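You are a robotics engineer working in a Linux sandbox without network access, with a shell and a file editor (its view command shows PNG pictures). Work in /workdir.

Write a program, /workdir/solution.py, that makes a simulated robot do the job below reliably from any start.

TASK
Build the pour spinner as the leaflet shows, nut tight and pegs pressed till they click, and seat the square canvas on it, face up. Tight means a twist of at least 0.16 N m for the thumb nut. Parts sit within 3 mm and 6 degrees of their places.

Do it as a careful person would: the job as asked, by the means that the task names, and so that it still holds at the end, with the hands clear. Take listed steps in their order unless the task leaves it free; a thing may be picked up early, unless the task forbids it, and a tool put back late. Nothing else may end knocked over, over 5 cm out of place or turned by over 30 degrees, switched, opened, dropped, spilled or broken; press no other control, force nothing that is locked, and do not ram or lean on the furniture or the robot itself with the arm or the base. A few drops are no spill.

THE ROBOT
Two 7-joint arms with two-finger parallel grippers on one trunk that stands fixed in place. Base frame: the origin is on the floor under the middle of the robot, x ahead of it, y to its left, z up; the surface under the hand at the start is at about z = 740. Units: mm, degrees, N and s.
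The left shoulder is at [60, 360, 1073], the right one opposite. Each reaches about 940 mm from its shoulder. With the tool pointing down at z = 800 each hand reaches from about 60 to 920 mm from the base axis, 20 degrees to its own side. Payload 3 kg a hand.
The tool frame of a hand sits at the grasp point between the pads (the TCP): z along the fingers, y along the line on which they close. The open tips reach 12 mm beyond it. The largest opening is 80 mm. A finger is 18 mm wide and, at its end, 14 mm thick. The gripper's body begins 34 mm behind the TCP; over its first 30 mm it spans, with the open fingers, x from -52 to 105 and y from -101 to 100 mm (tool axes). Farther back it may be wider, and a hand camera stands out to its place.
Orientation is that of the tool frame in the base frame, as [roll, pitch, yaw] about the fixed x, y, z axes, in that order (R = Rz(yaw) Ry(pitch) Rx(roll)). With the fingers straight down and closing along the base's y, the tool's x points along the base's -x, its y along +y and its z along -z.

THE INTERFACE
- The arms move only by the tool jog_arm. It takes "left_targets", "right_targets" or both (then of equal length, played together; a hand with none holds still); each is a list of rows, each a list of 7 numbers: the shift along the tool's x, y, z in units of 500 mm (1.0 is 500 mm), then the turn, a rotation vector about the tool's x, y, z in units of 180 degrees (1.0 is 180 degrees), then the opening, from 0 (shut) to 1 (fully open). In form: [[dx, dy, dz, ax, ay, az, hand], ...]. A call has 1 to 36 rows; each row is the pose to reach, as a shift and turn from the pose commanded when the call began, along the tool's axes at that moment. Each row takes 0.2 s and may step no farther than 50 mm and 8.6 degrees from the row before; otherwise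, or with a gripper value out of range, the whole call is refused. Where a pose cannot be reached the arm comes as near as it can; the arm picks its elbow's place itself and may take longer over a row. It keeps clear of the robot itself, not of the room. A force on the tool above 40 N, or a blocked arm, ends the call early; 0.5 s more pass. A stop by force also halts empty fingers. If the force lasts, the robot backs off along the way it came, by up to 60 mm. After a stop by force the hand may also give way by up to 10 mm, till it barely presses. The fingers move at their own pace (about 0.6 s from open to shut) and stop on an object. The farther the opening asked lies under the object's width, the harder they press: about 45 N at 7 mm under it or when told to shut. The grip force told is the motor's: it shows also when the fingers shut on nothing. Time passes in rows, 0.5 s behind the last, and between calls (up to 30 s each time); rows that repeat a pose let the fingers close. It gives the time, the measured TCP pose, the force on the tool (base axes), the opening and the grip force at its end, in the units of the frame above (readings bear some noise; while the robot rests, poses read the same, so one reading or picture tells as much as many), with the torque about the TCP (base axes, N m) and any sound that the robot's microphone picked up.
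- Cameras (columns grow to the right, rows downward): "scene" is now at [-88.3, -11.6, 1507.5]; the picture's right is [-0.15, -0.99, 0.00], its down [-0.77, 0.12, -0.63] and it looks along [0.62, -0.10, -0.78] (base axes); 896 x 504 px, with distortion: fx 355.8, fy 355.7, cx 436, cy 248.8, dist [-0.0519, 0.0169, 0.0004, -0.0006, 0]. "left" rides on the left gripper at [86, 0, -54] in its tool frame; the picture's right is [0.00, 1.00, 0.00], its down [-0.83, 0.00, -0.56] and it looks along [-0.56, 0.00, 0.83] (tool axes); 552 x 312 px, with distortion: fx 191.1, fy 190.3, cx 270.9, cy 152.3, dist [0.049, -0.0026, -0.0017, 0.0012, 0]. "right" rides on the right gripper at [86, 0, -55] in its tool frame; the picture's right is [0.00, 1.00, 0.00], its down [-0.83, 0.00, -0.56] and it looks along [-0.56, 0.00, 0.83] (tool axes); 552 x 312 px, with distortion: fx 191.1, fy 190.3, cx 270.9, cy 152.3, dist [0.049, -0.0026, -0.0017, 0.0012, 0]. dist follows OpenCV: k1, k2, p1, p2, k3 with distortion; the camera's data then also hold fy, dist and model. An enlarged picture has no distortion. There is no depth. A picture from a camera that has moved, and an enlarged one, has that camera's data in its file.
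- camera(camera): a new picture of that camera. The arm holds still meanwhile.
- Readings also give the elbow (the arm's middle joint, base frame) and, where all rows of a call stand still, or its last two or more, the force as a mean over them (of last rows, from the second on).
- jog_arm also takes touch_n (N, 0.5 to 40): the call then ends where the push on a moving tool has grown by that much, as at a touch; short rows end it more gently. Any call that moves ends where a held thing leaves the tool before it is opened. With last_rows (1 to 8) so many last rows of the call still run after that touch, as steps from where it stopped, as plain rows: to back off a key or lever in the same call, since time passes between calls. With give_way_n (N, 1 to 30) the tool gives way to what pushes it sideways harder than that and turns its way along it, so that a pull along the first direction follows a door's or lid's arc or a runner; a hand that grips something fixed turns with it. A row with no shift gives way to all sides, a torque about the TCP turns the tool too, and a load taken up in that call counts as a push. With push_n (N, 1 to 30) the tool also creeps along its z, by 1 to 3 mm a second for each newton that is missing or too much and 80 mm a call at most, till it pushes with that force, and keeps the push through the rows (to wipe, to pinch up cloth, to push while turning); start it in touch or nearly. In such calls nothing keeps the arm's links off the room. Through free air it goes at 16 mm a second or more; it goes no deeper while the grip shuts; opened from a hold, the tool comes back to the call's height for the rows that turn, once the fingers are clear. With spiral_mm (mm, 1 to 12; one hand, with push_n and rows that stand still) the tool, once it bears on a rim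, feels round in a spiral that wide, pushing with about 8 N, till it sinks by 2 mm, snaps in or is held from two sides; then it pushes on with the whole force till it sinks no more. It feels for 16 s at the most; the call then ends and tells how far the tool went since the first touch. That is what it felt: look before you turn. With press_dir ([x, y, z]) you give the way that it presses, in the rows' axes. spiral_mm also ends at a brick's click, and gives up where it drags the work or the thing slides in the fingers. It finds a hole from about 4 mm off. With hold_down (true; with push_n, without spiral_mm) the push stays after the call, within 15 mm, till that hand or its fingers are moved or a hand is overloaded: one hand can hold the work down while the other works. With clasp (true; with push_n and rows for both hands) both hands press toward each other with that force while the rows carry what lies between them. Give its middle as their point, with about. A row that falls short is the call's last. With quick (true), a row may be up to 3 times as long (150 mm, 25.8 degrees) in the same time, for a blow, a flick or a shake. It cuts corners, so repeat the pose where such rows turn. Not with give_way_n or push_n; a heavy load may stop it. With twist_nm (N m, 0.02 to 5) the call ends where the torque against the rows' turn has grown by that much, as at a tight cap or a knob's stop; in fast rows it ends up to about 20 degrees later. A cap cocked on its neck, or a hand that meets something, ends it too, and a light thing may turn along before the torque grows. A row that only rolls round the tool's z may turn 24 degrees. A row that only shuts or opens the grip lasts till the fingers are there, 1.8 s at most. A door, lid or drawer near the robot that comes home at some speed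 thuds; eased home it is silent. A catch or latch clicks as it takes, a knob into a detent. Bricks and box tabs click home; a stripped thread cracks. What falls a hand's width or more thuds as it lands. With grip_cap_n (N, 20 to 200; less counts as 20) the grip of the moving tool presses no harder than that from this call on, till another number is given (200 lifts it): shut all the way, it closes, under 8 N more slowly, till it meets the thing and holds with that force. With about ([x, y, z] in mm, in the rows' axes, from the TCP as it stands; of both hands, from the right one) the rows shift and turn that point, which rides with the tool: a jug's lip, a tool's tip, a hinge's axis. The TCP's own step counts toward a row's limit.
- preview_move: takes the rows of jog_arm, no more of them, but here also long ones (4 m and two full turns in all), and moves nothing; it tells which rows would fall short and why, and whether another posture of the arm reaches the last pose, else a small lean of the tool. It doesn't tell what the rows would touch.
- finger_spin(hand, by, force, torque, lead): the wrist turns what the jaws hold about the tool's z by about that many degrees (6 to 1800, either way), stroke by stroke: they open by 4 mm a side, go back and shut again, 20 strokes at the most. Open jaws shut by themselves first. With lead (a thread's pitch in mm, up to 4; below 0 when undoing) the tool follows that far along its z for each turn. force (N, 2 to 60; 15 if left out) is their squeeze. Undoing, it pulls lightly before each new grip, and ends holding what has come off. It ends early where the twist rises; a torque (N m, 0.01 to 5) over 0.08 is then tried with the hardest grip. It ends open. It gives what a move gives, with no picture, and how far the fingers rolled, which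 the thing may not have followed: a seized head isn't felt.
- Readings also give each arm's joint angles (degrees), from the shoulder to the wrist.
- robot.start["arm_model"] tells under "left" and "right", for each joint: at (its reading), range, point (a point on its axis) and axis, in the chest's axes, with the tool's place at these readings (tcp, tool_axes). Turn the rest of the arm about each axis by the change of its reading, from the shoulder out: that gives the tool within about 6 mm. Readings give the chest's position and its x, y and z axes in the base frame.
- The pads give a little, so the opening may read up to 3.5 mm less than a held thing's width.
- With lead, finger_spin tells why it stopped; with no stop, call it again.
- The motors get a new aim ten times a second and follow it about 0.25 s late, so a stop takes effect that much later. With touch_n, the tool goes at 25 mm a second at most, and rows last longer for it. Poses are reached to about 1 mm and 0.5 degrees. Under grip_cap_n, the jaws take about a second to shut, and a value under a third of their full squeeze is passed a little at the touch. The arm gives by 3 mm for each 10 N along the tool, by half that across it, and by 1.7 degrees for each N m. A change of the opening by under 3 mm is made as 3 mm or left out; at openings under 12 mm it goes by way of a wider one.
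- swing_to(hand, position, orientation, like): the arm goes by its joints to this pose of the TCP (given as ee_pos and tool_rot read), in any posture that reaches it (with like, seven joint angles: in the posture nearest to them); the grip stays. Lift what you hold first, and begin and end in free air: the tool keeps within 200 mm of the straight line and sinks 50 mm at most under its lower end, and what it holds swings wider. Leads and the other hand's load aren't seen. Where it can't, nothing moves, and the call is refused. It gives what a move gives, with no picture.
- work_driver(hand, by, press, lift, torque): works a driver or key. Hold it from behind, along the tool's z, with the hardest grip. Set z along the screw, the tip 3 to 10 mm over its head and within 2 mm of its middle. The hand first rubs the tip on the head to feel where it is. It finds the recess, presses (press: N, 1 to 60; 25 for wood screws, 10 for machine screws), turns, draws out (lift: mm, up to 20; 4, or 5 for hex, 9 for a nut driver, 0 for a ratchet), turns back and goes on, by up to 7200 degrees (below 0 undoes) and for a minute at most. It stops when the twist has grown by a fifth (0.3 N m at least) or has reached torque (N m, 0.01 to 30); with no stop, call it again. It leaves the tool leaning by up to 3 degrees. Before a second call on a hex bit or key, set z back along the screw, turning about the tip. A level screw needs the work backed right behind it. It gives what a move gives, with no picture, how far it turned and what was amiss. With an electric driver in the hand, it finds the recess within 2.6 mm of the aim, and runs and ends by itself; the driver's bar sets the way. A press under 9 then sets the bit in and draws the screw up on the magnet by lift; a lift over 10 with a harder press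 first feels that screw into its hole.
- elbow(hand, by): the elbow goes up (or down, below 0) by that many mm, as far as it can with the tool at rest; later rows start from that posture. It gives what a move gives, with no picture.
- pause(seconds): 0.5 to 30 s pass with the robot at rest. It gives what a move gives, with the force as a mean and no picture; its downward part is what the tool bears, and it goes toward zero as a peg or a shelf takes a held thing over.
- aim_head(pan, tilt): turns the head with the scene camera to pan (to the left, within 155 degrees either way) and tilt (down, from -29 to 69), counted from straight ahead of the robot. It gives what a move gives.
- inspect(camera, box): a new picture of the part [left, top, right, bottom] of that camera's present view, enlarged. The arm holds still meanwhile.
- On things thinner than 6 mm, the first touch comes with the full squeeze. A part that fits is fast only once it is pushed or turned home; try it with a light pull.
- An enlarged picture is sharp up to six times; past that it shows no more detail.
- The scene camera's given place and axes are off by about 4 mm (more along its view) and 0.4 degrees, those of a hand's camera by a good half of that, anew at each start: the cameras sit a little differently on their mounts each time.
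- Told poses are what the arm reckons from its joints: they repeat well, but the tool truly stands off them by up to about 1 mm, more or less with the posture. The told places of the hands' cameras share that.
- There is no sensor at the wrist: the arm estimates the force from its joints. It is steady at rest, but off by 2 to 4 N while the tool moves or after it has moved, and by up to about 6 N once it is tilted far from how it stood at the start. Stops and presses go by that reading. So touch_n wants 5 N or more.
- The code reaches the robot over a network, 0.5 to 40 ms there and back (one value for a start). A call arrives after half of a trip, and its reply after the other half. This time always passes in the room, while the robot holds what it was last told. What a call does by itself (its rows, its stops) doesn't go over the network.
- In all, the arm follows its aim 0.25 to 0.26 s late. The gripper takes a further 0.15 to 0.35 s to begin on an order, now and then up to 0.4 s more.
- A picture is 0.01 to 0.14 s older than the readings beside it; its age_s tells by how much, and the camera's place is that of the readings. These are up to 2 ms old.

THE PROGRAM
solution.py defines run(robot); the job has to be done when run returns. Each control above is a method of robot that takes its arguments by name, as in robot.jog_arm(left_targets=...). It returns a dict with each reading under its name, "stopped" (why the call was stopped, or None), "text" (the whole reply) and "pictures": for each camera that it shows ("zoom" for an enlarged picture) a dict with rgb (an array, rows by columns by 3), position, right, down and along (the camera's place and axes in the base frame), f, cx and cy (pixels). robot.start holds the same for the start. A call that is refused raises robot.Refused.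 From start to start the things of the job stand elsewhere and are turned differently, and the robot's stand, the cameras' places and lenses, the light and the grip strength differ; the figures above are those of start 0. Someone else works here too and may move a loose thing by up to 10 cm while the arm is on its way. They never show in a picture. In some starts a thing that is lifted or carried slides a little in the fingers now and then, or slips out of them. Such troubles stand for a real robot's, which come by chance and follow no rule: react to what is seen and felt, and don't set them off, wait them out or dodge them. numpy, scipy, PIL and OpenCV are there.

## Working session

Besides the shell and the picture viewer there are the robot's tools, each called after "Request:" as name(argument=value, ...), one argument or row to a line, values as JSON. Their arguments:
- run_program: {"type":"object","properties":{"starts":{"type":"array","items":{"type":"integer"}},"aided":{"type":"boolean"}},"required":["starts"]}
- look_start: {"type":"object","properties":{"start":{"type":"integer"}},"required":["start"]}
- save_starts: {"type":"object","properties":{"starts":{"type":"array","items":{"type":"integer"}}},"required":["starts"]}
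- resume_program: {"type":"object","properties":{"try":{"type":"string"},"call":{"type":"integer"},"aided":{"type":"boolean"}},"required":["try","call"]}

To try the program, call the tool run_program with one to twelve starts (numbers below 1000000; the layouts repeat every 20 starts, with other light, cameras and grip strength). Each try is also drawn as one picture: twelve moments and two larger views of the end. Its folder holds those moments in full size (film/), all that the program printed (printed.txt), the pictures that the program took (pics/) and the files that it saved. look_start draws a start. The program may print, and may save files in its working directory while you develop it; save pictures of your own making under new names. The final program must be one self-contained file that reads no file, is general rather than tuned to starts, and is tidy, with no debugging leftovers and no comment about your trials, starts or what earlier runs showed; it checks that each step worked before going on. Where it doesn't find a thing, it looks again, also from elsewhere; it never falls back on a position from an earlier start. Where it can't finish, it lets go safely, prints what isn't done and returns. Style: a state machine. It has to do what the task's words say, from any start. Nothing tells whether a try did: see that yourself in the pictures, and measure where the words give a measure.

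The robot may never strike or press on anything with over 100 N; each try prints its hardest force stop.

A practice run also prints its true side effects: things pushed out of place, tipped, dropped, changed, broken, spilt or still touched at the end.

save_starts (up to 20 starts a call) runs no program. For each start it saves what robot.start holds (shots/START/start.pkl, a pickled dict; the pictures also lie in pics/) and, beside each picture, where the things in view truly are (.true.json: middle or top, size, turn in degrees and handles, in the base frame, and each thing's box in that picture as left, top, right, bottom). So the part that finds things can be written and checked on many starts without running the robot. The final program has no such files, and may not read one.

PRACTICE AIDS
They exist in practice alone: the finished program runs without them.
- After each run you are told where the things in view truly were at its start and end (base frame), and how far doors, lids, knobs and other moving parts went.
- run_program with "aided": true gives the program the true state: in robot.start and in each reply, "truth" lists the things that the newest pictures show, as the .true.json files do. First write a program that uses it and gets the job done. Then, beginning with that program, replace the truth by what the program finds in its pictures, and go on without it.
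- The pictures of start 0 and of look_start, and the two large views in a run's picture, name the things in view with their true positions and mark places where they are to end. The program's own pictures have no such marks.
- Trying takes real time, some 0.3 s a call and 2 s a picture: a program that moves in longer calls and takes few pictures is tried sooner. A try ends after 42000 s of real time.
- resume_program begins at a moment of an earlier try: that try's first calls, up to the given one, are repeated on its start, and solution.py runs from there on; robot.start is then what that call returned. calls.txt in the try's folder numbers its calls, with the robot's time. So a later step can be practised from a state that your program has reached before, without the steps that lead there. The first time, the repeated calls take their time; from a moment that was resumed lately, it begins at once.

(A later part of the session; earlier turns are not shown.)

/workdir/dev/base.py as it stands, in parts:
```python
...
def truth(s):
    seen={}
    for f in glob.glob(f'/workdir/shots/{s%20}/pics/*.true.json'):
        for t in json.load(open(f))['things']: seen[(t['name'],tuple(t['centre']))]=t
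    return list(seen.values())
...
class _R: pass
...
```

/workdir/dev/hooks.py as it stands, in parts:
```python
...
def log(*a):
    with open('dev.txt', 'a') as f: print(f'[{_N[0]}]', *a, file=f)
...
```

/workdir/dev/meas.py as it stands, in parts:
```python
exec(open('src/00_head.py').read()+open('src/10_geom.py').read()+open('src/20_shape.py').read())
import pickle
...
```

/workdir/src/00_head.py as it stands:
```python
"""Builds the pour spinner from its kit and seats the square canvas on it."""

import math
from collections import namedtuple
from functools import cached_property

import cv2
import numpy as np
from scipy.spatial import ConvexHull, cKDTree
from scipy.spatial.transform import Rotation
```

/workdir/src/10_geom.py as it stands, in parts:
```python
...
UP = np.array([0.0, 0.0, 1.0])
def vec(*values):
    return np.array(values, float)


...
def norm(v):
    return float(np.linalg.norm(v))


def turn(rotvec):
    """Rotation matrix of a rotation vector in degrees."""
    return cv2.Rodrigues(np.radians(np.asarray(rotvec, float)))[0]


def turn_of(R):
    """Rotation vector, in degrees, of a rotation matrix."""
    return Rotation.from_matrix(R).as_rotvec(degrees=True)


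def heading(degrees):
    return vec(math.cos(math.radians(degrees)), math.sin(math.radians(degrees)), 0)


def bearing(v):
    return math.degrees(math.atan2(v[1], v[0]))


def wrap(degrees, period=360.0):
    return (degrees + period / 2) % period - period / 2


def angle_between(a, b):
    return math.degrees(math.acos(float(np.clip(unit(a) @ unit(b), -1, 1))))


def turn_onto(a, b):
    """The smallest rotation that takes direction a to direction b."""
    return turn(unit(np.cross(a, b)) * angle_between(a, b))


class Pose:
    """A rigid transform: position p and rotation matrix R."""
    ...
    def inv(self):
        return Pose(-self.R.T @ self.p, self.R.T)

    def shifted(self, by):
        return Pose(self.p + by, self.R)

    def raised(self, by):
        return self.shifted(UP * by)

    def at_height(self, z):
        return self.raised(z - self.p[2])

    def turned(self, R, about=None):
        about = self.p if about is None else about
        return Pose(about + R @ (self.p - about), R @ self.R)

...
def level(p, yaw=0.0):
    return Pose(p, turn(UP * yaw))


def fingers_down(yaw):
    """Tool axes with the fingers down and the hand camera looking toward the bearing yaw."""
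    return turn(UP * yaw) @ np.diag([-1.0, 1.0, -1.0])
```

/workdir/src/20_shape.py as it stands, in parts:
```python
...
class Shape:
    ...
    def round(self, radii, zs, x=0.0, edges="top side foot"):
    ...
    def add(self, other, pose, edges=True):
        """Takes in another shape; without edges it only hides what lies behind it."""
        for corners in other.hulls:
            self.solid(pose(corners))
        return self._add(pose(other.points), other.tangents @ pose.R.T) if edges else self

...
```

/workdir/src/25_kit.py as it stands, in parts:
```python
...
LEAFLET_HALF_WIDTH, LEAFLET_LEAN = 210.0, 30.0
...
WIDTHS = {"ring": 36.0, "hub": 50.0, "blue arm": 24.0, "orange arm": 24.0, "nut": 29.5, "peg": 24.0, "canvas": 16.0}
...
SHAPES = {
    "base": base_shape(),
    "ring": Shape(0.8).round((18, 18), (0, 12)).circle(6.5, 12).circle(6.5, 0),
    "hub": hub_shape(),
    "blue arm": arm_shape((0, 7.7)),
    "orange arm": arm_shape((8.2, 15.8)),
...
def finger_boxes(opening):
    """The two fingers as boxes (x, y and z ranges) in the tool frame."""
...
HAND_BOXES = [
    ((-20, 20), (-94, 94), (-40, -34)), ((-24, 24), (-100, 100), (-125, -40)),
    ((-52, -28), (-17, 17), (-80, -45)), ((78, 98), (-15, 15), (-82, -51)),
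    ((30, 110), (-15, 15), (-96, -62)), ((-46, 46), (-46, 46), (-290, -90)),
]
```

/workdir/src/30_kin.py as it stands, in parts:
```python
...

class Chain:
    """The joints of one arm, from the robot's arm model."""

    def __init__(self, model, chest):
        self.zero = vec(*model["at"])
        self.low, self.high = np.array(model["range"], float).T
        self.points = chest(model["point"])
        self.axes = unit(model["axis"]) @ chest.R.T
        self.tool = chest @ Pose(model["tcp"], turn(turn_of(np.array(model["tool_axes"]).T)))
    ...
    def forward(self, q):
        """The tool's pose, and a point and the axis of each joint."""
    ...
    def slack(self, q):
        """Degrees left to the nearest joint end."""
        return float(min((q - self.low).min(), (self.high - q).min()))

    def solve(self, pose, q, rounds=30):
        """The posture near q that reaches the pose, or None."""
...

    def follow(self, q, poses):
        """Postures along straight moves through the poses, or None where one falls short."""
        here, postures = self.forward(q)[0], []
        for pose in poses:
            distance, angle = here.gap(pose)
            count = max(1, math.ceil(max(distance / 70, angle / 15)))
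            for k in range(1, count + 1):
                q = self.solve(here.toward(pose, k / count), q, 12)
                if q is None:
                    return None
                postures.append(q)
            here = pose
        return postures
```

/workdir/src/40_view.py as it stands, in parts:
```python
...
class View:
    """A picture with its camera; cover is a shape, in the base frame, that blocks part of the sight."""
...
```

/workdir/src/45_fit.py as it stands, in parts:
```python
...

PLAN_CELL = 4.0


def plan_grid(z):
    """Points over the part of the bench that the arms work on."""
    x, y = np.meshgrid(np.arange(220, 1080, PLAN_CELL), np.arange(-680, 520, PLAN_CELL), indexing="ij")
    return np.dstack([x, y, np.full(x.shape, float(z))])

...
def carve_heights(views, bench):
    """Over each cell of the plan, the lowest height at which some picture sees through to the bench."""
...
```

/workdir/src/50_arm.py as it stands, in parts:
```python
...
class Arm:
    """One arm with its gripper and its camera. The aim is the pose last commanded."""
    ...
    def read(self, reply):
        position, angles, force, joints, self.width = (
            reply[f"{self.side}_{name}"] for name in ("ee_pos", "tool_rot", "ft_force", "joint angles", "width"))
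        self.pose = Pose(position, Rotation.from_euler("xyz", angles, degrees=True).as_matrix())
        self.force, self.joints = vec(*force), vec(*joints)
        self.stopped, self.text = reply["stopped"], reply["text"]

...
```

View /workdir/pics/m.png

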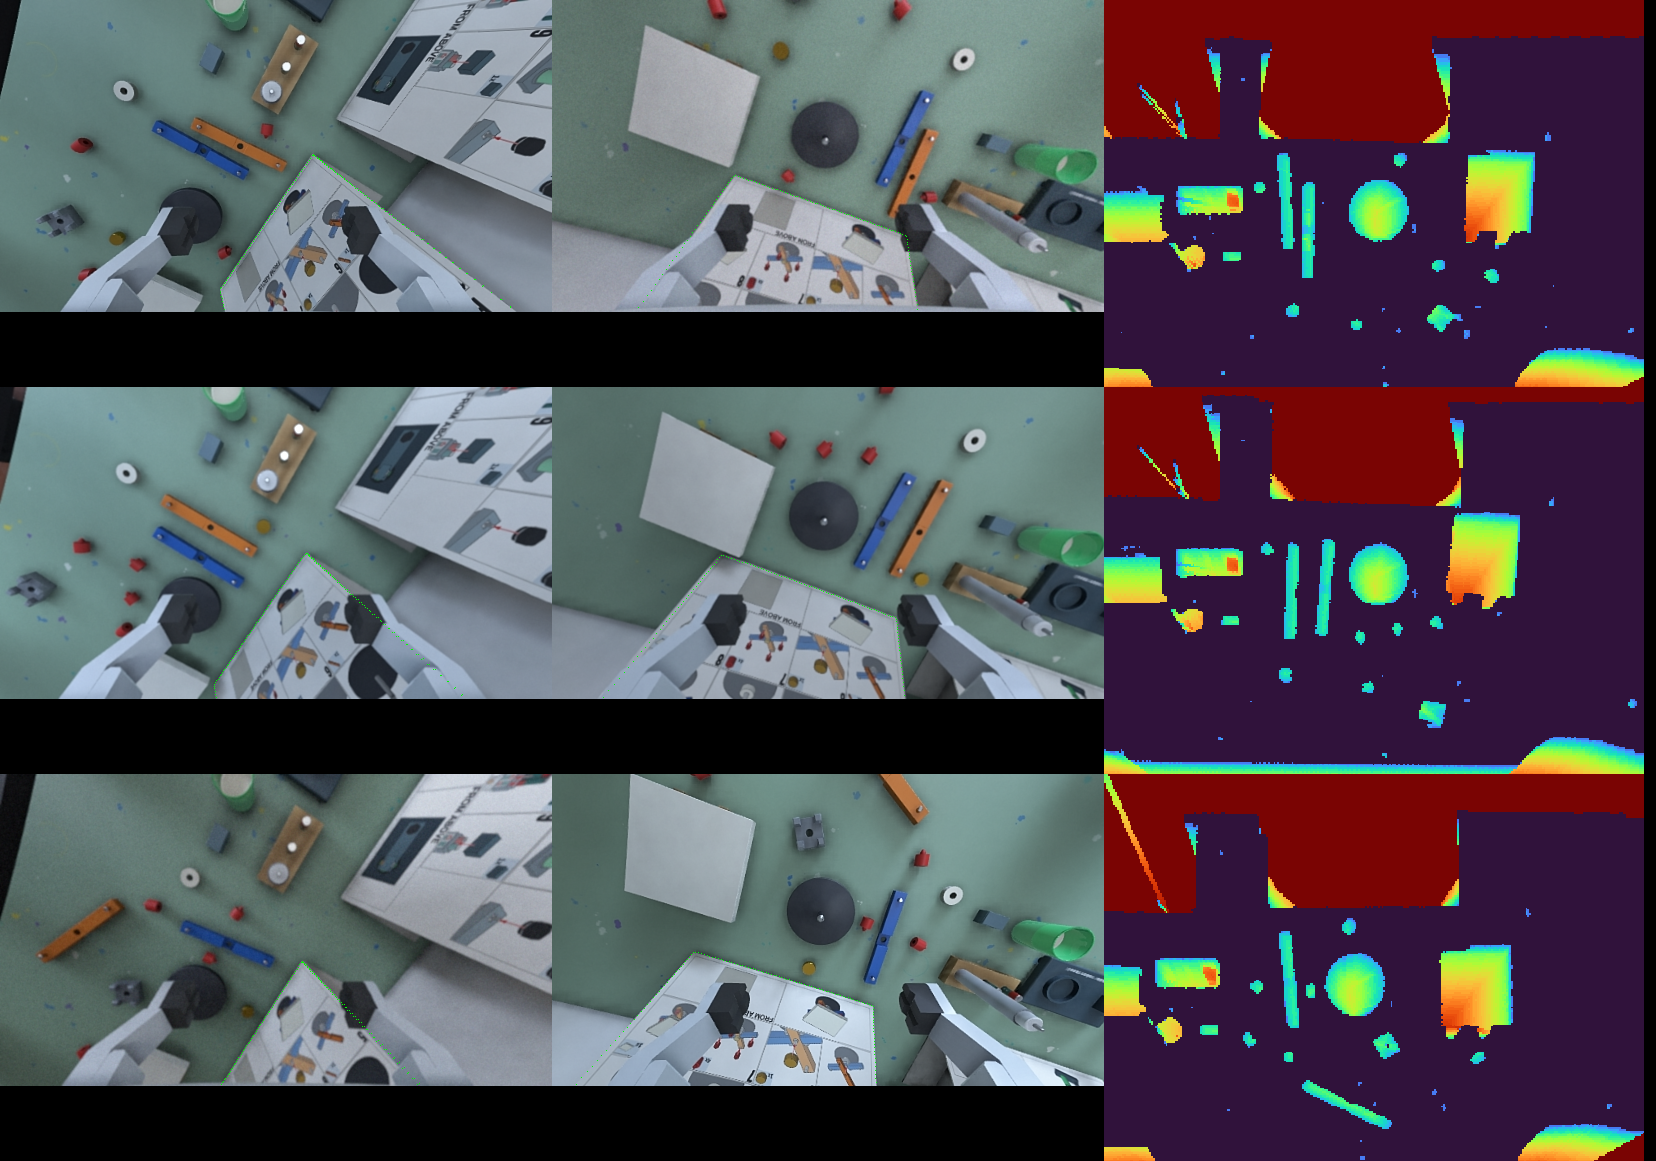

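```bash
cd /workdir && python3 - <<'EOF'
p='src/30_kin.py'; s=open(p).read()
s=s.replace('''        """Degrees left to the nearest joint end."""
        return float(min((q - self.low).min(), (self.high - q).min()))
''','''        """Degrees left to the nearest joint end or to a stretched elbow."""
        return float(min((q - self.low).min(), (self.high - q).min(), q[3] - STRETCHED_ELBOW))

    def easy_yaw(self, point):
        """The yaw of the hand, over a point, that leaves its last joint in the middle of its range."""
        return bearing(point - self.shoulder) + np.sign(self.axes[6, 2]) * (self.low[6] + self.high[6]) / 2

    def attitude(self, pose):
        """The hand's yaw, counted as its last joint can take it, and its lean as a rotation vector."""
        lean, easy = turn_onto(-UP, pose.R[:, 2]), self.easy_yaw(pose.p)
        return easy + wrap(hand_yaw(pose) - easy), turn_of(lean)

    def sweep(self, start, goal, step=30.0, swing=7.5):
        """Poses along a straight move that turns the way in which the wrist can."""
        (yaw, lean), (last_yaw, last_lean) = self.attitude(start), self.attitude(goal)
        count = max(1, norm(goal.p - start.p) / step, math.hypot(last_yaw - yaw, norm(last_lean - lean)) / swing)
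        return [Pose(start.p + (goal.p - start.p) * share,
                     turn(lean + (last_lean - lean) * share) @ fingers_down(yaw + (last_yaw - yaw) * share))
                for share in np.linspace(0, 1, math.ceil(count) + 1)]
''')
s=s.replace('''class Chain:''','''STRETCHED_ELBOW = 32.0


class Chain:''')
s=s[:s.index('    def follow(')]+'''    def follow(self, q, *goals):
        """The postures along moves from goal to goal, or None where one falls short."""
        postures = [q]
        for start, goal in zip((self.forward(q)[0],) + goals, goals):
            for pose in self.sweep(start, goal, 80, 18)[1:]:
                postures.append(self.solve(pose, postures[-1], 12))
                if postures[-1] is None:
                    return None
        return postures[1:]

'''
open(p,'w').write(s)
p='src/10_geom.py'; s=open(p).read()
s=s.rstrip('\n')+'''


def hand_yaw(pose):
    return bearing(-turn_onto(pose.R[:, 2], -UP) @ pose.R[:, 0])

'''
open(p,'w').write(s)
p='src/00_head.py'; s=open(p).read()
s=s.replace('from functools import cached_property','from enum import Enum, auto\nfrom functools import cached_property, lru_cache').replace('ConvexHull, cKDTree','ConvexHull').replace('from collections import namedtuple','from collections import Counter, namedtuple')
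open(p,'w').write(s)
p='src/25_kit.py'; s=open(p).read()
s=s.rstrip('\n')+'''


def box_skin(box, spacing):
    axes = [np.linspace(low, high, math.ceil((high - low) / spacing) + 1) for low, high in box]
    grid = np.stack(np.meshgrid(*axes), -1).reshape(-1, 3)
    return grid[((grid == grid.min(0)) | (grid == grid.max(0))).any(1)]


@lru_cache
def hand_cloud(opening):
    """Points on the skin of the hand, in the tool frame."""
    return np.vstack([box_skin(box, 4) for box in finger_boxes(opening)] + [box_skin(box, 9) for box in HAND_BOXES])

'''
open(p,'w').write(s)
p='src/45_fit.py'; s=open(p).read()
s=s.replace('''PLAN_CELL = 4.0


def plan_grid(z):
    """Points over the part of the bench that the arms work on."""
    x, y = np.meshgrid(np.arange(220, 1080, PLAN_CELL), np.arange(-680, 520, PLAN_CELL), indexing="ij")
''','''PLAN_START, PLAN_END, PLAN_CELL = vec(200, -760), vec(1100, 560), 4.0


def plan_grid(z, cell=PLAN_CELL):
    """Points over the part of the bench that the arms work on."""
    x, y = np.meshgrid(*(np.arange(start, end, cell) for start, end in zip(PLAN_START, PLAN_END)), indexing="ij")
''')
open(p,'w').write(s)
EOF
cat > src/55_bench.py <<'EOF'

# ------------------------------------------------------------------ what stands on the bench

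TERRAIN_CELL = PLAN_CELL / 2

# What it costs a plan to have no more than so many mm of room round the hand.
ROOM_COSTS = {22: 0.0, 14: 0.5, 8: 2.0, 4: 6.0, 2: 14.0}


class Thing:
    def __init__(self, kind, pose):
        self.kind, self.shape, self.pose = kind, SHAPES[kind], pose

    @property
    def middle(self):
        return self.pose(self.shape.middle)


def cells_of(points):
    last = (PLAN_END - PLAN_START) / TERRAIN_CELL - 1
    return np.clip(np.round((points[:, :2] - PLAN_START) / TERRAIN_CELL), 0, last).astype(np.int32)


def widen(heights, margin):
    side = 2 * round(margin / TERRAIN_CELL) + 1
    return cv2.dilate(heights, cv2.getStructuringElement(cv2.MORPH_ELLIPSE, (side, side)))


def heights_with(heights, things):
    for thing in things:
        for corners in map(thing.pose, thing.shape.hulls):
            outline = cv2.convexHull(np.ascontiguousarray(cells_of(corners)[:, ::-1]))
            heights = np.maximum(heights, cv2.fillConvexPoly(np.zeros_like(heights), outline, corners[:, 2].max()))
    return heights


class Terrain:
    """A map of the heights to keep above."""

    def __init__(self, heights):
        self.widened = {0: heights}

    def lift(self, points, margin):
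        """How far the points must rise to be over all that lies within margin mm of them."""
        if margin not in self.widened:
            self.widened[margin] = widen(self.widened[0], margin)
        return float((self.widened[margin][tuple(cells_of(points).T)] - points[:, 2]).max())

    def crowding(self, points):
        return next((cost for margin, cost in ROOM_COSTS.items() if self.lift(points, margin) <= 0), math.inf)


class Bench:
    """The base, the parts fitted to it, the loose parts and all else that is in the way."""

    def __init__(self, base):
        self.base = Thing("base", base)
        self.z = base.p[2]
        self.grid = plan_grid(self.z, TERRAIN_CELL)
        self.clutter = np.float32(self.grid[..., 2])
        self.fixtures, self.fitted, self.loose = [self.base], [], []

    def set_clutter(self, carved, leaflet):
        """Keeps those carved heights that no known thing accounts for, and adds the leaflet's slope."""
        heights = cv2.resize(carved, self.clutter.shape[::-1], interpolation=cv2.INTER_NEAREST)
        known = widen(heights_with(np.zeros_like(heights), self.fixtures + self.loose), 14) > 0
        heights[known | (self.grid[..., 0] < self.base.pose.p[0] - 270)] = 0
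        count, labels = cv2.connectedComponents(np.uint8(heights > 0))
        tall = np.bincount(labels[heights > 20], minlength=count) * TERRAIN_CELL ** 2 > 150
        heights = np.where(tall[labels], np.maximum(heights, 25), 0)
        depth, across, _ = np.moveaxis(leaflet.inv()(self.grid), -1, 0)
        heights[(depth > -12) & (np.abs(across) < LEAFLET_HALF_WIDTH + 20)] = 0
        board = (depth > -3) & (np.abs(across) < LEAFLET_HALF_WIDTH + 6)
        heights[board] = np.minimum(12 + depth[board] / math.tan(math.radians(LEAFLET_LEAN)), 270)
        self.clutter = np.float32(self.z + heights)

    def terrain(self, without=None, also=()):
        things = [thing for thing in self.fixtures + self.fitted + self.loose if thing is not without]
        return Terrain(heights_with(self.clutter, things + list(also)))

    def free_spots(self, terrain, shoulder):
        """The roomiest places, clear of the spinner, at a handy distance from a shoulder."""
        from_base, from_shoulder = (np.linalg.norm((self.grid - point)[..., :2], axis=2)
                                    for point in (self.base.pose.p, shoulder))
        free = (terrain.widened[0] < self.z + 1) & (from_base > 125)
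        merit = np.minimum(cv2.distanceTransform(np.uint8(free), cv2.DIST_L2, 3) * TERRAIN_CELL, 85)
        merit -= 0.12 * np.abs(from_shoulder - 510) + 0.06 * from_base
        ahead = self.grid[..., 0] - self.base.pose.p[0]
        merit[(ahead < -290) | (ahead > 60)] = -math.inf
        spots = []
        for _ in range(7):
            spots.append(self.grid.reshape(-1, 3)[merit.argmax()])
            merit[np.linalg.norm(self.grid - spots[-1], axis=2) < 70] = -math.inf
        return spots

EOF
cat > src/58_plan.py <<'EOF'

# ------------------------------------------------------------------ choosing grasps

# A way to take a part. Release is where to set it down again, or None if it can be fitted as it is held.
Plan = namedtuple("Plan", "cost arm grasp width release")

HOVER, PAD_MIDDLE, JAW_PLAY = 55.0, 3.0, 11.0
CAMERA_DOWN, CAMERA_UP = -32, 47
PITCHES = (0, -12, 12, -24, 24, CAMERA_DOWN, 38, CAMERA_UP)
GRIP_HEIGHTS = {"ring": 6.0, "nut": 7.0, "hub": 12.0, "peg": 11.0, "blue arm": 8.0, "orange arm": 8.0}
SELF_RIGHTING = 21.0
DETOUR_COST, HELPER_COST = 10.0, 3.0


def holds(part):
    """Where the pads can close on a part: a cost, the point, the hand's yaw and the part's width there."""
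    pose, width, point = part.pose, WIDTHS[part.kind], part.pose(UP * GRIP_HEIGHTS[part.kind])
    if part.kind.endswith("arm"):
        return [(cost, point + side * offset * pose.R[:, 0], bearing(side * pose.R[:, 0]), width)
                for side in (1, -1) for offset, cost in ((40, 0), (52, 1), (66, 3), (-40, 3), (-60, 5))]
    if pose.tilt > 45 and pose.tilt < 160:
        axis, length = bearing(pose.R[:, 2]), float(np.ptp(part.shape.corners[:, 2]))
        return ([(0, point, axis + spin, width) for spin in (0, 180)]
                + [(4, part.middle, axis + spin, length) for spin in (90, 270)])
    return [(0, point, pose.yaw + spin, width) for spin in range(0, 360, 90 if part.kind == "hub" else 15)]


def clear_of_bench(tool, opening, z):
    return tool.raised(max(0.0, z + 1.8 - tool(hand_cloud(opening))[:, 2].min()))


def twist_cost(arm, start, goal):
    yaw = arm.chain.attitude(goal)[0]
    return max(0.0, abs(yaw - arm.chain.easy_yaw(goal.p)) - 90) / 30 + abs(yaw - arm.chain.attitude(start)[0]) / 120


def reach_cost(arm, joints, tool, terrain):
    """What it costs to come down to a pose from a posture, and the posture that the arm then has."""
    postures = arm.chain.follow(joints, tool.raised(HOVER), tool)
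    if postures is None:
        return math.inf, None
    _, points, axes = arm.chain.forward(postures[-1])
    wrist = points[5] + np.outer((-70, 0, 70), axes[5])
    slack = min(map(arm.chain.slack, postures[len(postures) // 3:]))
    if slack < 3 or max(terrain.lift(wrist - 62 * UP, 22), terrain.lift(wrist - 35 * UP, 56)) > 0:
        return math.inf, None
    return max(0.0, 20 - slack) / 4, postures[-1]


def cheapest(options, finish):
    """The best of options, each led by a cost to which finish(option) may only add."""
    best = None
    for option in sorted(options, key=lambda option: option[0]):
        if option[0] >= (math.inf if best is None else best[0] - 0.3):
            break
        finished = finish(option)
        if finished[0] < (math.inf if best is None else best[0]):
            best = finished
    return best


class Planner:
    """Chooses how to take one part, and where to set it down if it cannot be fitted straight away."""

    def __init__(self, bench, part, fitter, also=()):
        self.bench, self.part, self.fitter = bench, part, fitter
        self.terrain = bench.terrain(part, also)

    @cached_property
    def spots(self):
        return self.bench.free_spots(self.terrain, self.fitter.chain.shoulder)

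    def righting_pitch(self, grip):
        """The pitch of the hand at which a held part comes to stand upright, if there is one."""
        def tilt(pitch):
            return (Pose(R=fingers_down(0) @ turn((0, pitch, 0))) @ grip).tilt
        pitch = min(range(CAMERA_DOWN, CAMERA_UP + 1), key=tilt)
        return pitch if tilt(pitch) < SELF_RIGHTING else None

    def release(self, arm, joints, grasp, grip, width):
        """The cost of the best pose for setting the held part down, and that pose."""
        pitch, options = self.righting_pitch(grip), []
        held = grasp if pitch is None else Pose(R=fingers_down(0) @ turn((0, pitch, 0)))
        body = np.vstack([hand_cloud(width + 2 * JAW_PLAY), grip(self.part.shape.cloud)])
        for spin in range(0, 360, 20):
            tool = held.turned(turn(UP * spin))
            part = tool @ grip
            foot = vec(*part(self.part.shape.middle)[:2], part(self.part.shape.corners)[:, 2].min() - 0.3)
            tool = clear_of_bench(tool.shifted(-foot), width, 0)
            for rank, spot in enumerate(self.spots):
                pose = tool.shifted(spot)
                cost = 0.4 * rank + self.terrain.crowding(pose(body)) + twist_cost(arm, grasp, pose)
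                if pitch is None:
                    cost += max(0.0, angle_between(part.R[:, 2], self.fitter.chain.shoulder - spot) - 80) / 15
                options.append((cost, pose))
        best = cheapest(options, lambda option: (option[0] + reach_cost(arm, joints, option[1], self.terrain)[0],
                                                 option[1]))
        return best or (math.inf, None)

    def plan(self, arms, shift=False):
        """The best plan, or None. With shift, the part is set down elsewhere in any case."""
        options = []
        for cost, point, yaw, width in holds(self.part):
            for pitch in PITCHES:
                R = fingers_down(yaw) @ turn((0, pitch, 0))
                grasp = clear_of_bench(Pose(point - PAD_MIDDLE * R[:, 2], R), width, self.bench.z)
                crowding = self.terrain.crowding(grasp(hand_cloud(width + JAW_PLAY)))
                upright = self.part.pose.tilt < 4
                rights_it = not upright and self.righting_pitch(grasp.inv() @ self.part.pose) is not None
                for arm in arms:
                    direct = upright and pitch == 0 and arm is self.fitter and not shift
                    total = cost + crowding + twist_cost(arm, arm.aim, grasp) + HELPER_COST * (arm is not self.fitter)
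                    if rights_it:
                        total += min(pitch - CAMERA_DOWN, CAMERA_UP - pitch) / 6
                    elif not direct:
                        total += DETOUR_COST + abs(pitch) / 20
                    options.append((total, arm, grasp, width, direct))
        return cheapest(options, self.finish)

    def finish(self, option):
        cost, arm, grasp, width, direct = option
        strain, joints = reach_cost(arm, arm.joints, grasp, self.terrain)
        if direct or joints is None:
            return Plan(cost + strain, arm, grasp, width, None)
        further, release = self.release(arm, joints, grasp, grasp.inv() @ self.part.pose, width)
        return Plan(cost + strain + max(0.0, further - 2), arm, grasp, width, release)

EOF
cat > dev/t7.py <<'EOF'
exec(open('dev/base.py').read())
BASES={0:(610,-90),1:(610,-140),2:(610,-40),4:(660,-90),5:(710,-140),6:(610,-40),7:(610,-140),8:(610,-40),9:(610,-40)}
names={'ring':'thrust ring','hub':'slotted hub','blue arm':'blue spinner arm','orange arm':'orange spinner arm','nut':'thumb nut','peg':'canvas peg','canvas':'square canvas'}
for s in range(10):
    T=truth(s); w=[t['centre'] for t in T if t['name'] in('long whisk','battery cap')]
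    print(s,w,[(t['name'][-6:],*map(int,t['centre'][:2]),int(t['yaw'])) for t in T if t['name'] in names.values()])
EOF
python3 dev/t7.py
```

```text
0 [[635.0, 233.0, 841.0], [510.0, 235.0, 752.0]] [('t ring', 392, 100, 77), ('ed hub', 373, -226, 141), ('er arm', 567, 65, -1), ('er arm', 630, 115, 3), ('canvas', 630, -332, -93), ('mb nut', 488, -221, -94), ('as peg', 662, 168, 112), ('as peg', 356, -45, 66), ('as peg', 722, -133, -120), ('as peg', 461, -343, 35)]
1 [[635.0, 183.0, 841.0], [510.0, 185.0, 752.0]] [('t ring', 426, -182, -27), ('ed hub', 499, -421, -130), ('er arm', 608, 2, 3), ('er arm', 568, 77, 4), ('canvas', 646, -412, -89), ('mb nut', 393, -326, 157), ('as peg', 444, -33, 119), ('as peg', 350, 16, 69), ('as peg', 617, -282, 164), ('as peg', 495, -264, -27)]
2 [[635.0, 283.0, 841.0]] [('t ring', 456, 34, 75), ('ed hub', 367, -168, -87), ('er arm', 606, 94, 3), ('er arm', 719, 148, 0), ('canvas', 592, -260, -87), ('mb nut', 587, 217, 114), ('as peg', 437, 129, 66), ('as peg', 495, 174, 74), ('as peg', 401, 26, -34), ('as peg', 501, -120, 132)]
3 [[635.0, 183.0, 841.0], [510.0, 185.0, 752.0]] [('t ring', 725, -84, -39), ('ed hub', 412, -371, 147), ('er arm', 597, -10, 11), ('er arm', 701, 78, -165), ('canvas', 606, -396, -69), ('mb nut', 448, -39, -128), ('as peg', 527, 84, 8), ('as peg', 432, 81, -125), ('as peg', 484, -135, 180), ('as peg', 498, -201, -71)]
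4 [[685.0, 233.0, 841.0], [560.0, 235.0, 752.0]] [('t ring', 442, 115, 33), ('ed hub', 359, -206, -105), ('er arm', 632, 27, -5), ('er arm', 622, 101, -2), ('canvas', 686, -299, -95), ('mb nut', 716, 155, 29), ('as peg', 539, -130, -29), ('as peg', 413, -64, -69), ('as peg', 555, -220, 72), ('as peg', 521, -49, -16)]
5 [[735.0, 183.0, 841.0], [610.0, 185.0, 752.0]] [('t ring', 513, 107, -169), ('ed hub', 436, -265, -165), ('er arm', 686, 3, -3), ('er arm', 740, 90, 2), ('canvas', 712, -378, -120), ('mb nut', 594, 78, 9), ('as peg', 498, -124, 50), ('as peg', 522, -208, 88), ('as peg', 490, -54, 15), ('as peg', 551, -81, -4)]
6 [[635.0, 283.0, 841.0], [510.0, 285.0, 752.0]] [('t ring', 491, 193, 173), ('ed hub', 478, -109, 28), ('er arm', 621, 106, 6), ('er arm', 344, -21, 64), ('canvas', 590, -284, -89), ('mb nut', 737, -23, 27), ('as peg', 448, 104, 17), ('as peg', 605, 180, -99), ('as peg', 602, 57, 180), ('as peg', 453, -312, 132)]
7 [[635.0, 183.0, 841.0]] [('t ring', 393, -126, 87), ('ed hub', 426, 4, 142), ('er arm', 628, 9, -4), ('er arm', 684, 97, 6), ('canvas', 625, -398, -74), ('mb nut', 667, -254, 140), ('as peg', 452, -199, 43), ('as peg', 336, 41, 83), ('as peg', 530, -288, 151), ('as peg', 386, -210, -160)]
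8 [[635.0, 283.0, 841.0], [510.0, 285.0, 752.0]] [('t ring', 728, -16, 30), ('ed hub', 368, -46, -113), ('er arm', 617, 84, -4), ('er arm', 421, 117, 110), ('canvas', 602, -269, -112), ('mb nut', 586, 219, -123), ('as peg', 435, -103, -89), ('as peg', 665, 139, -74), ('as peg', 708, -108, -90), ('as peg', 487, -81, -35)]
9 [[635.0, 283.0, 841.0]] [('t ring', 485, -205, -84), ('ed hub', 486, 1, -72), ('er arm', 570, 98, 3), ('er arm', 629, 197, -1), ('canvas', 624, -311, -70), ('mb nut', 406, 107, -178), ('as peg', 364, 52, -39), ('as peg', 382, 162, 150), ('as peg', 549, -160, -76), ('as peg', 488, -93, -72)]
```

```bash
cd /workdir && cat > dev/t7.py <<'EOF'
exec(open('dev/base.py').read())
import os
names={'ring':'thrust ring','hub':'slotted hub','blue arm':'blue spinner arm','orange arm':'orange spinner arm','nut':'thumb nut','peg':'canvas peg','canvas':'square canvas'}
def things(s):
    out=[]
    for t in truth(s):
        for k,n in names.items():
            if t['name']==n:
                R=turn(UP*t['yaw'])@(turn((0,-90,0)) if k=='peg' else np.eye(3)); out.append(Thing(k,Pose(vec(*t['centre'])-R@SHAPES[k].middle,R)))
    return out
if not os.path.exists('dev/H0.pkl'):
    L=pickle.load(open(f'runs/010_start0/log.pkl','rb')); V=[View(l['pic']) for l in L]
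    for v in V:
        t,ok=v.plan(v.tint,plan_grid(740)[25:125,70:270]); v.bench_tint=np.median(t[ok],0)
    for v in V[:2]: v.pose=v.pose.shifted(vec(-4.7,4.5,0))
    pickle.dump(carve_heights(V[:1]+V[2:],740),open('dev/H0.pkl','wb'))
H0=pickle.load(open('dev/H0.pkl','rb'))
b0=Bench(level((610,-90,740))); b0.loose=things(0); b0.fixtures.append(Thing('rest',level((630,-332,740),-3))); b0.set_clutter(H0,level((765,-36,740),-1.5))
C0=b0.clutter.copy(); g=b0.grid; C0[(g[...,0]>745)&(abs(g[...,1]+36)<235)]=740; C0=(C0-740)[::2,::2]
st=pickle.load(open('shots/0/start.pkl','rb')); r=_R(); r.start=st
def go(a,*P):
    q=a.chain.follow(a.joints,*P)
    if q is None: print('   UNREACHABLE',P[0].p); q=[a.chain.solve(P[-1],a.chain.zero)]
    a.joints=q[-1]; a.aim=P[-1]
def sim(s,rng=None):
    w=[t['centre'] for t in truth(s) if t['name']=='long whisk'][0]; B=vec(w[0]-25,w[1]-323,740)
    b=Bench(level(B)); T=things(s)
    if rng:
        for t in T:
            if t.kind in('peg','hub'): t.pose=t.pose.turned(turn(UP*rng.uniform(0,360)),t.middle)
    ly={0:54,4:30,6:-20,7:-25,9:37,2:-50,3:-20}.get(s,0)
    b.set_clutter(np.roll(H0,(round((B[0]-610)/4),round((B[1]+90)/4)),(0,1)),level(B+(158+(s in(6,8,3))*12,ly,0))); b.loose=T
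    R,L=Arm(r,'right'),Arm(r,'left'); go(L,Pose((350,500,1080),fingers_down(0))); go(R,Pose(B+UP*140,fingers_down(45)))
    txt=''; t0=time.time()
    def handle(part,fit,yaw=45,seat=None):
        nonlocal txt
        txt+=f' | {part.kind[:3]}{"" if fit else "*"}'
        for k in range(5):
            p=Planner(b,part,R).plan((R,L),not fit)
            if p is None: txt+=' NONE'; return
            txt+=f' {p.arm.side[0]}{p.cost:.0f}/{angle_between(p.grasp.R[:,2],-UP):.0f}'
            go(p.arm,p.grasp.raised(55),p.grasp); grip=p.grasp.inv()@part.pose
            if p.release is None:
                part.pose=seat; b.loose.remove(part); b.fitted.append(part); go(R,Pose(seat.p+UP*60,fingers_down(yaw))); txt+=f' q3={R.joints[2]:.0f}'; return
            go(p.arm,p.release.raised(55),p.release); part.pose=p.release@grip
            if part.pose.tilt<30: part.pose=level(part.pose.p,part.pose.yaw).at_height(740)
            if p.arm is L: go(L,Pose((350,500,1080),fingers_down(0)))
            if not fit: return
        txt+=' LOOP'
    for k,yaw in (('ring',45),('hub',45),('clear',0),('blue arm',-45),('orange arm',45),('nut',135),('peg',45),('peg',225),('peg',135),('peg',315)):
        if k=='clear':
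            for t in [t for t in b.loose if t.kind in('peg','nut') and norm((t.middle-B)[:2])<160]: handle(t,False)
            continue
        part=[t for t in b.loose if t.kind==k][0]
        handle(part,True,yaw%180 if k=='peg' else yaw,level(B+UP*SEATS[k]+(k=='peg')*88.5*heading(yaw),yaw))
    print(s,f'{time.time()-t0:.0f}s',txt)
for s in range(10): sim(s,np.random.default_rng(int(sys.argv[1])+s) if len(sys.argv)>1 else None)
EOF
python3 dev/t7.py
```

```text
0 2s  | rin r3/0 q3=15 | hub r28/24 r0/0 q3=9 | peg* r29/12 | blu r18/0 q3=-8 | ora r24/0 q3=13 | nut r14/0 q3=35 | peg NONE | peg NONE | peg NONE | peg NONE
1 3s  | rin r0/0 q3=11 | hub NONE | peg* NONE | blu NONE | ora r29/12 r0/0 q3=11 | nut r10/0 q3=32 | peg l6/47 r0/0 q3=14 | peg r5/24 r0/0 q3=-11 | peg NONE | peg NONE
2 7s  | rin r0/0 q3=13 | hub NONE | peg* r13/12 | blu NONE | ora NONE | nut l16/12 r0/0 q3=36 | peg r15/0 r2/32 r0/0 q3=24 | peg r21/0 r1/32 r0/0 q3=35 | peg r15/0 r12/24 r11/24 r11/24 r11/24 LOOP | peg r11/24 r11/24 r11/24 r11/24 r11/24 LOOP
3 2s  | rin r14/24 r0/0 q3=55 | hub r2/0 q3=58 | peg* r11/0 | peg* l16/12 | blu NONE | ora NONE | nut r0/0 q3=69 | peg NONE | peg NONE | peg NONE | peg NONE
4 3s  | rin r6/0 q3=10 | hub r4/0 q3=15 | peg* r1/47 | peg* r8/47 | blu NONE | ora NONE | nut l29/24 r0/0 q3=-38 | peg r0/0 q3=-48 | peg r13/0 r8/38 r0/0 q3=-37 | peg NONE | peg NONE
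5 6s  | rin r0/0 q3=9 | hub r15/0 q3=13 | blu NONE | ora NONE | nut r3/0 q3=31 | peg r15/12 r14/0 r14/0 r14/0 r14/0 LOOP | peg r14/0 r14/0 r14/0 r14/0 r14/0 LOOP | peg r14/0 r14/0 r14/0 r14/0 r14/0 LOOP | peg r14/0 r14/0 r14/0 r14/0 r14/0 LOOP
6 2s  | rin r1/0 q3=12 | hub r7/0 q3=11 | nut* NONE | peg* r15/12 | blu NONE | ora r3/0 q3=14 | nut NONE | peg r8/24 r0/0 q3=48 | peg NONE | peg NONE | peg NONE
7 3s  | rin r1/0 q3=7 | hub r15/0 q3=6 | nut* r12/24 | blu r6/0 q3=-10 | ora NONE | nut r0/0 q3=23 | peg r11/0 r0/32 r0/0 q3=6 | peg r9/24 r0/0 q3=-31 | peg NONE | peg NONE
8 3s  | rin NONE | hub r0/0 q3=13 | peg* NONE | peg* r8/24 | blu NONE | ora r19/12 r1/0 q3=39 | nut l16/12 r0/0 q3=55 | peg r6/47 r0/0 q3=35 | peg NONE | peg NONE | peg NONE
9 3s  | rin r6/0 q3=8 | hub r0/0 q3=10 | peg* r8/38 | peg* r13/24 | blu NONE | ora NONE | nut r1/0 q3=18 | peg r15/0 r1/47 r0/0 q3=11 | peg NONE | peg NONE | peg NONE
```

```bash
cd /workdir && sed -i 's/b.set_clutter(np.roll(H0,/b.set_clutter(np.roll(C0,/' dev/t7.py && cat >> dev/base.py <<'EOF'
def hmap(H,z=1): return cv2.resize(cv2.applyColorMap((np.sqrt(np.clip(H/270,0,1))*255).astype(np.uint8)[::-1,::-1].copy(),cv2.COLORMAP_TURBO)[...,::-1],None,fx=z,fy=z,interpolation=0)
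EOF
sed -i 's/^st=pickle.load/grid([hmap(H0,2),hmap(b0.clutter-740),hmap(b0.terrain().widened[0]-740)],3)\nst=pickle.load/' dev/t7.py && python3 dev/t7.py
```

```text
0 4s  | rin r0/0 q3=12 | hub r3/0 q3=21 | peg* r17/12 | blu r5/0 q3=7 | ora r5/0 q3=26 | nut r2/0 q3=47 | peg r3/24 r0/0 q3=23 | peg r5/24 r0/0 q3=-10 | peg r1/32 r0/0 q3=-11 | peg r2/24 r0/0 q3=19
1 4s  | rin r0/0 q3=11 | hub r16/47 r0/0 q3=-5 | peg* r15/12 | blu r1/0 q3=-25 | ora r13/12 r0/0 q3=-12 | nut r3/0 q3=-3 | peg r1/24 r0/0 q3=-27 | peg r1/32 r0/0 q3=-4 | peg r0/32 r0/0 q3=-12 | peg l11/47 r0/0 q3=-11
2 4s  | rin r0/0 q3=13 | hub r2/0 q3=17 | peg* r15/47 | blu r2/0 q3=-6 | ora r7/0 q3=14 | nut r12/24 r0/0 q3=36 | peg r4/38 r0/0 q3=61 | peg r0/32 r0/0 q3=52 | peg r2/38 r0/0 q3=62 | peg r0/32 r0/0 q3=51
3 4s  | rin r0/0 q3=9 | hub r3/0 q3=6 | peg* r11/0 | peg* r13/12 | blu r2/0 q3=-9 | ora r12/12 r0/0 q3=18 | nut r0/0 q3=41 | peg r8/38 r0/0 q3=12 | peg r4/38 r0/0 q3=-3 | peg r1/47 r0/0 q3=20 | peg r0/47 r0/0 q3=20
4 4s  | rin r0/0 q3=11 | hub r3/0 q3=18 | peg* r1/47 | peg* r2/47 | blu r0/0 q3=-38 | ora r2/0 q3=-22 | nut r11/24 r0/0 q3=-21 | peg r0/0 q3=-37 | peg r3/38 r0/0 q3=-35 | peg r22/38 r2/24 r0/0 q3=-5 | peg r0/0 q3=-5
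5 3s  | rin r0/0 q3=9 | hub r1/0 q3=13 | blu r1/0 q3=-5 | ora r7/0 q3=14 | nut r0/0 q3=32 | peg r3/24 r0/0 q3=-1 | peg r4/47 r3/0 q3=-56 | peg r1/32 r0/0 q3=-26 | peg r3/32 r0/0 q3=-29
6 7s  | rin r0/0 q3=13 | hub r1/0 q3=12 | nut* r11/0 | peg* r16/12 | blu r0/0 q3=-5 | ora r1/0 q3=13 | nut r0/0 q3=35 | peg r1/47 r0/0 q3=6 | peg r10/0 r0/47 r0/0 q3=-2 | peg r1/32 r0/0 q3=-1 | peg r23/24 l4/47 r11/24 r11/24 r11/24 LOOP
7 3s  | rin r0/0 q3=13 | hub r0/0 q3=15 | nut* r11/12 | blu r1/0 q3=-2 | ora r13/12 r0/0 q3=29 | nut r0/0 q3=50 | peg r6/24 r0/0 q3=-23 | peg r0/32 r0/0 q3=-5 | peg NONE | peg NONE
8 4s  | rin r0/0 q3=12 | hub r0/0 q3=14 | peg* r16/24 | peg* l10/24 | blu r2/0 q3=-5 | ora r1/0 q3=12 | nut r12/24 r0/0 q3=34 | peg r6/47 r0/0 q3=9 | peg r14/12 r1/32 r0/0 q3=-13 | peg r1/47 r0/0 q3=11 | peg r0/0 q3=11
9 3s  | rin r1/0 q3=15 | hub r0/0 q3=17 | peg* r8/38 | peg* r13/24 | blu r0/0 q3=8 | ora r5/0 q3=28 | nut r0/0 q3=46 | peg r0/47 r0/0 q3=25 | peg r1/32 r0/0 q3=24 | peg r0/0 q3=43 | peg r1/47 r0/0 q3=32
```

View /workdir/pics/m.png

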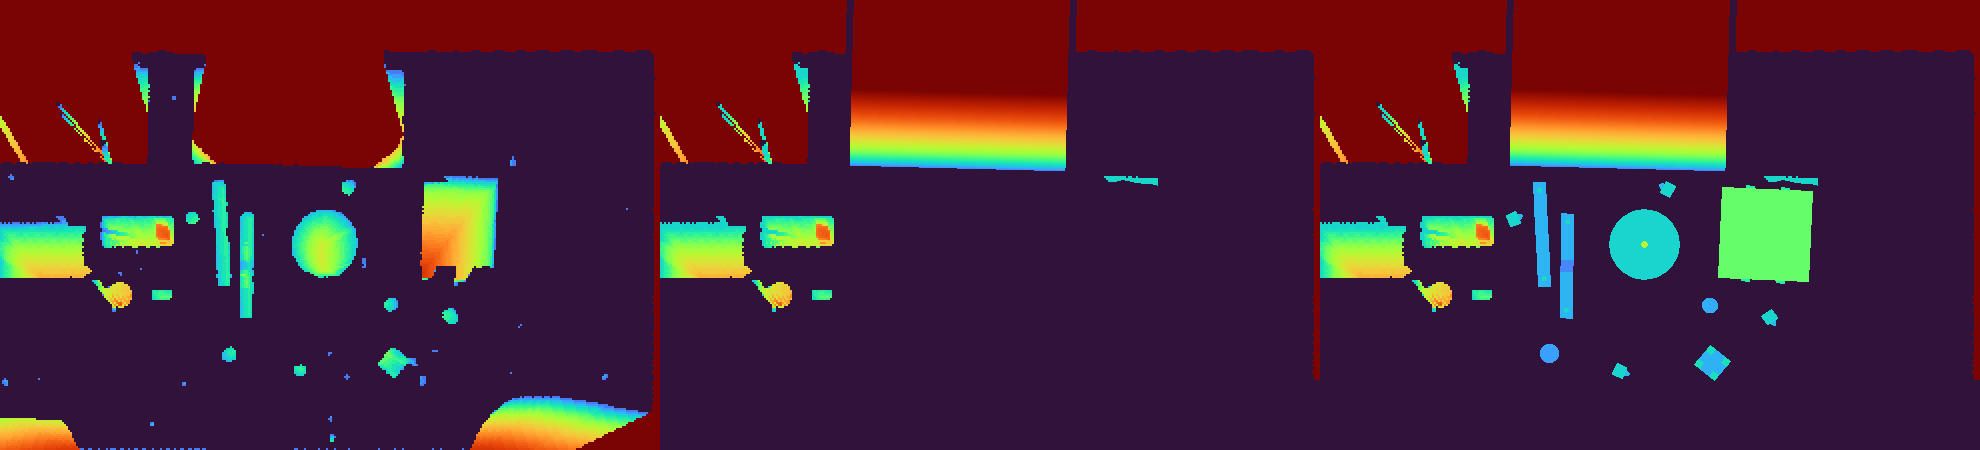

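```bash
cd /workdir && python3 - <<'EOF'
p='src/55_bench.py'; s=open(p).read()
old=s[s.index('        heights[known | (self.grid'):s.index('        depth, across')]
new='''        heights[self.grid[..., 0] < self.base.pose.p[0] - 270] = 0
        count, labels = cv2.connectedComponents(np.uint8(heights > 0))
        explained, unexplained = (np.bincount(labels[(heights > 20) & cells], minlength=count)
                                  for cells in (known, ~known))
        foreign = unexplained > np.maximum(40, 0.3 * explained)
        heights = np.where(foreign[labels] & ~known, np.maximum(heights, 25), 0)
'''
s=s.replace(old,new); open(p,'w').write(s)
p='dev/t7.py'; s=open(p).read()
s=s.replace("if p is None: txt+=' NONE'; return","if p is None or k==3:\n                txt+=' NONE'; print(part.middle,bearing(part.pose.R[:,2]),part.pose.tilt,R.joints); return")
open(p,'w').write(s)
EOF
python3 dev/t7.py | grep -B0 -E "NONE|^\[" | cut -c1-330;  for k in 100 200 300; do python3 dev/t7.py $k | grep -E "NONE|^\[" | cut -c1-330; done
```

```text
[408.   14.  754.5] 0.0 0.0 [  39.08   35.54   12.24  118.48  145.79   -3.66 -158.67]
6 5s  | rin r0/0 q3=13 | hub r1/0 q3=12 | nut* r11/0 | peg* r16/12 | blu r0/0 q3=-5 | ora r1/0 q3=13 | nut r0/0 q3=35 | peg r1/47 r0/0 q3=6 | peg r10/0 r0/47 r0/0 q3=-2 | peg r1/32 r0/0 q3=-1 | peg r23/24 l4/47 r11/24 NONE
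[ 530. -288.  752.] -29.00000000000001 90.0 [ 22.82  13.68  -4.72 135.17   2.16  31.21 -28.62]
[ 530. -288.  752.] -29.00000000000001 90.0 [ 22.82  13.68  -4.72 135.17   2.16  31.21 -28.62]
7 3s  | rin r0/0 q3=13 | hub r0/0 q3=15 | nut* r11/12 | blu r1/0 q3=-2 | ora r13/12 r0/0 q3=29 | nut r0/0 q3=50 | peg r6/24 r0/0 q3=-23 | peg r0/32 r0/0 q3=-5 | peg NONE | peg NONE
[ 530. -288.  752.] -124.47780126722158 90.0 [-13.89  16.01  30.61 134.81 -15.29  32.24 -16.26]
[ 530. -288.  752.] -124.47780126722158 90.0 [-13.89  16.01  30.61 134.81 -15.29  32.24 -16.26]
7 3s  | rin r0/0 q3=13 | hub r0/0 q3=17 | nut* r11/12 | blu r1/0 q3=-0 | ora r13/12 r0/0 q3=31 | nut r0/0 q3=51 | peg r11/0 r0/47 r0/0 q3=28 | peg r0/47 r0/0 q3=31 | peg NONE | peg NONE
[ 617. -282.  752.] -42.32565807334775 90.0 [ 11.8   28.2    9.93 117.93  -8.27  34.5  -17.61]
[ 617. -282.  752.] -42.32565807334775 90.0 [ 40.86  14.79 -22.07 134.99  10.53  31.69 -34.56]
[ 617. -282.  752.] -42.32565807334775 90.0 [ 40.86  14.79 -22.07 134.99  10.53  31.69 -34.56]
1 2s  | rin r0/0 q3=11 | hub r1/0 q3=10 | peg* NONE | blu r1/0 q3=-9 | ora r13/12 r0/0 q3=7 | nut r3/0 q3=27 | peg r2/24 r0/0 q3=10 | peg r0/47 r0/0 q3=-22 | peg NONE | peg NONE
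```

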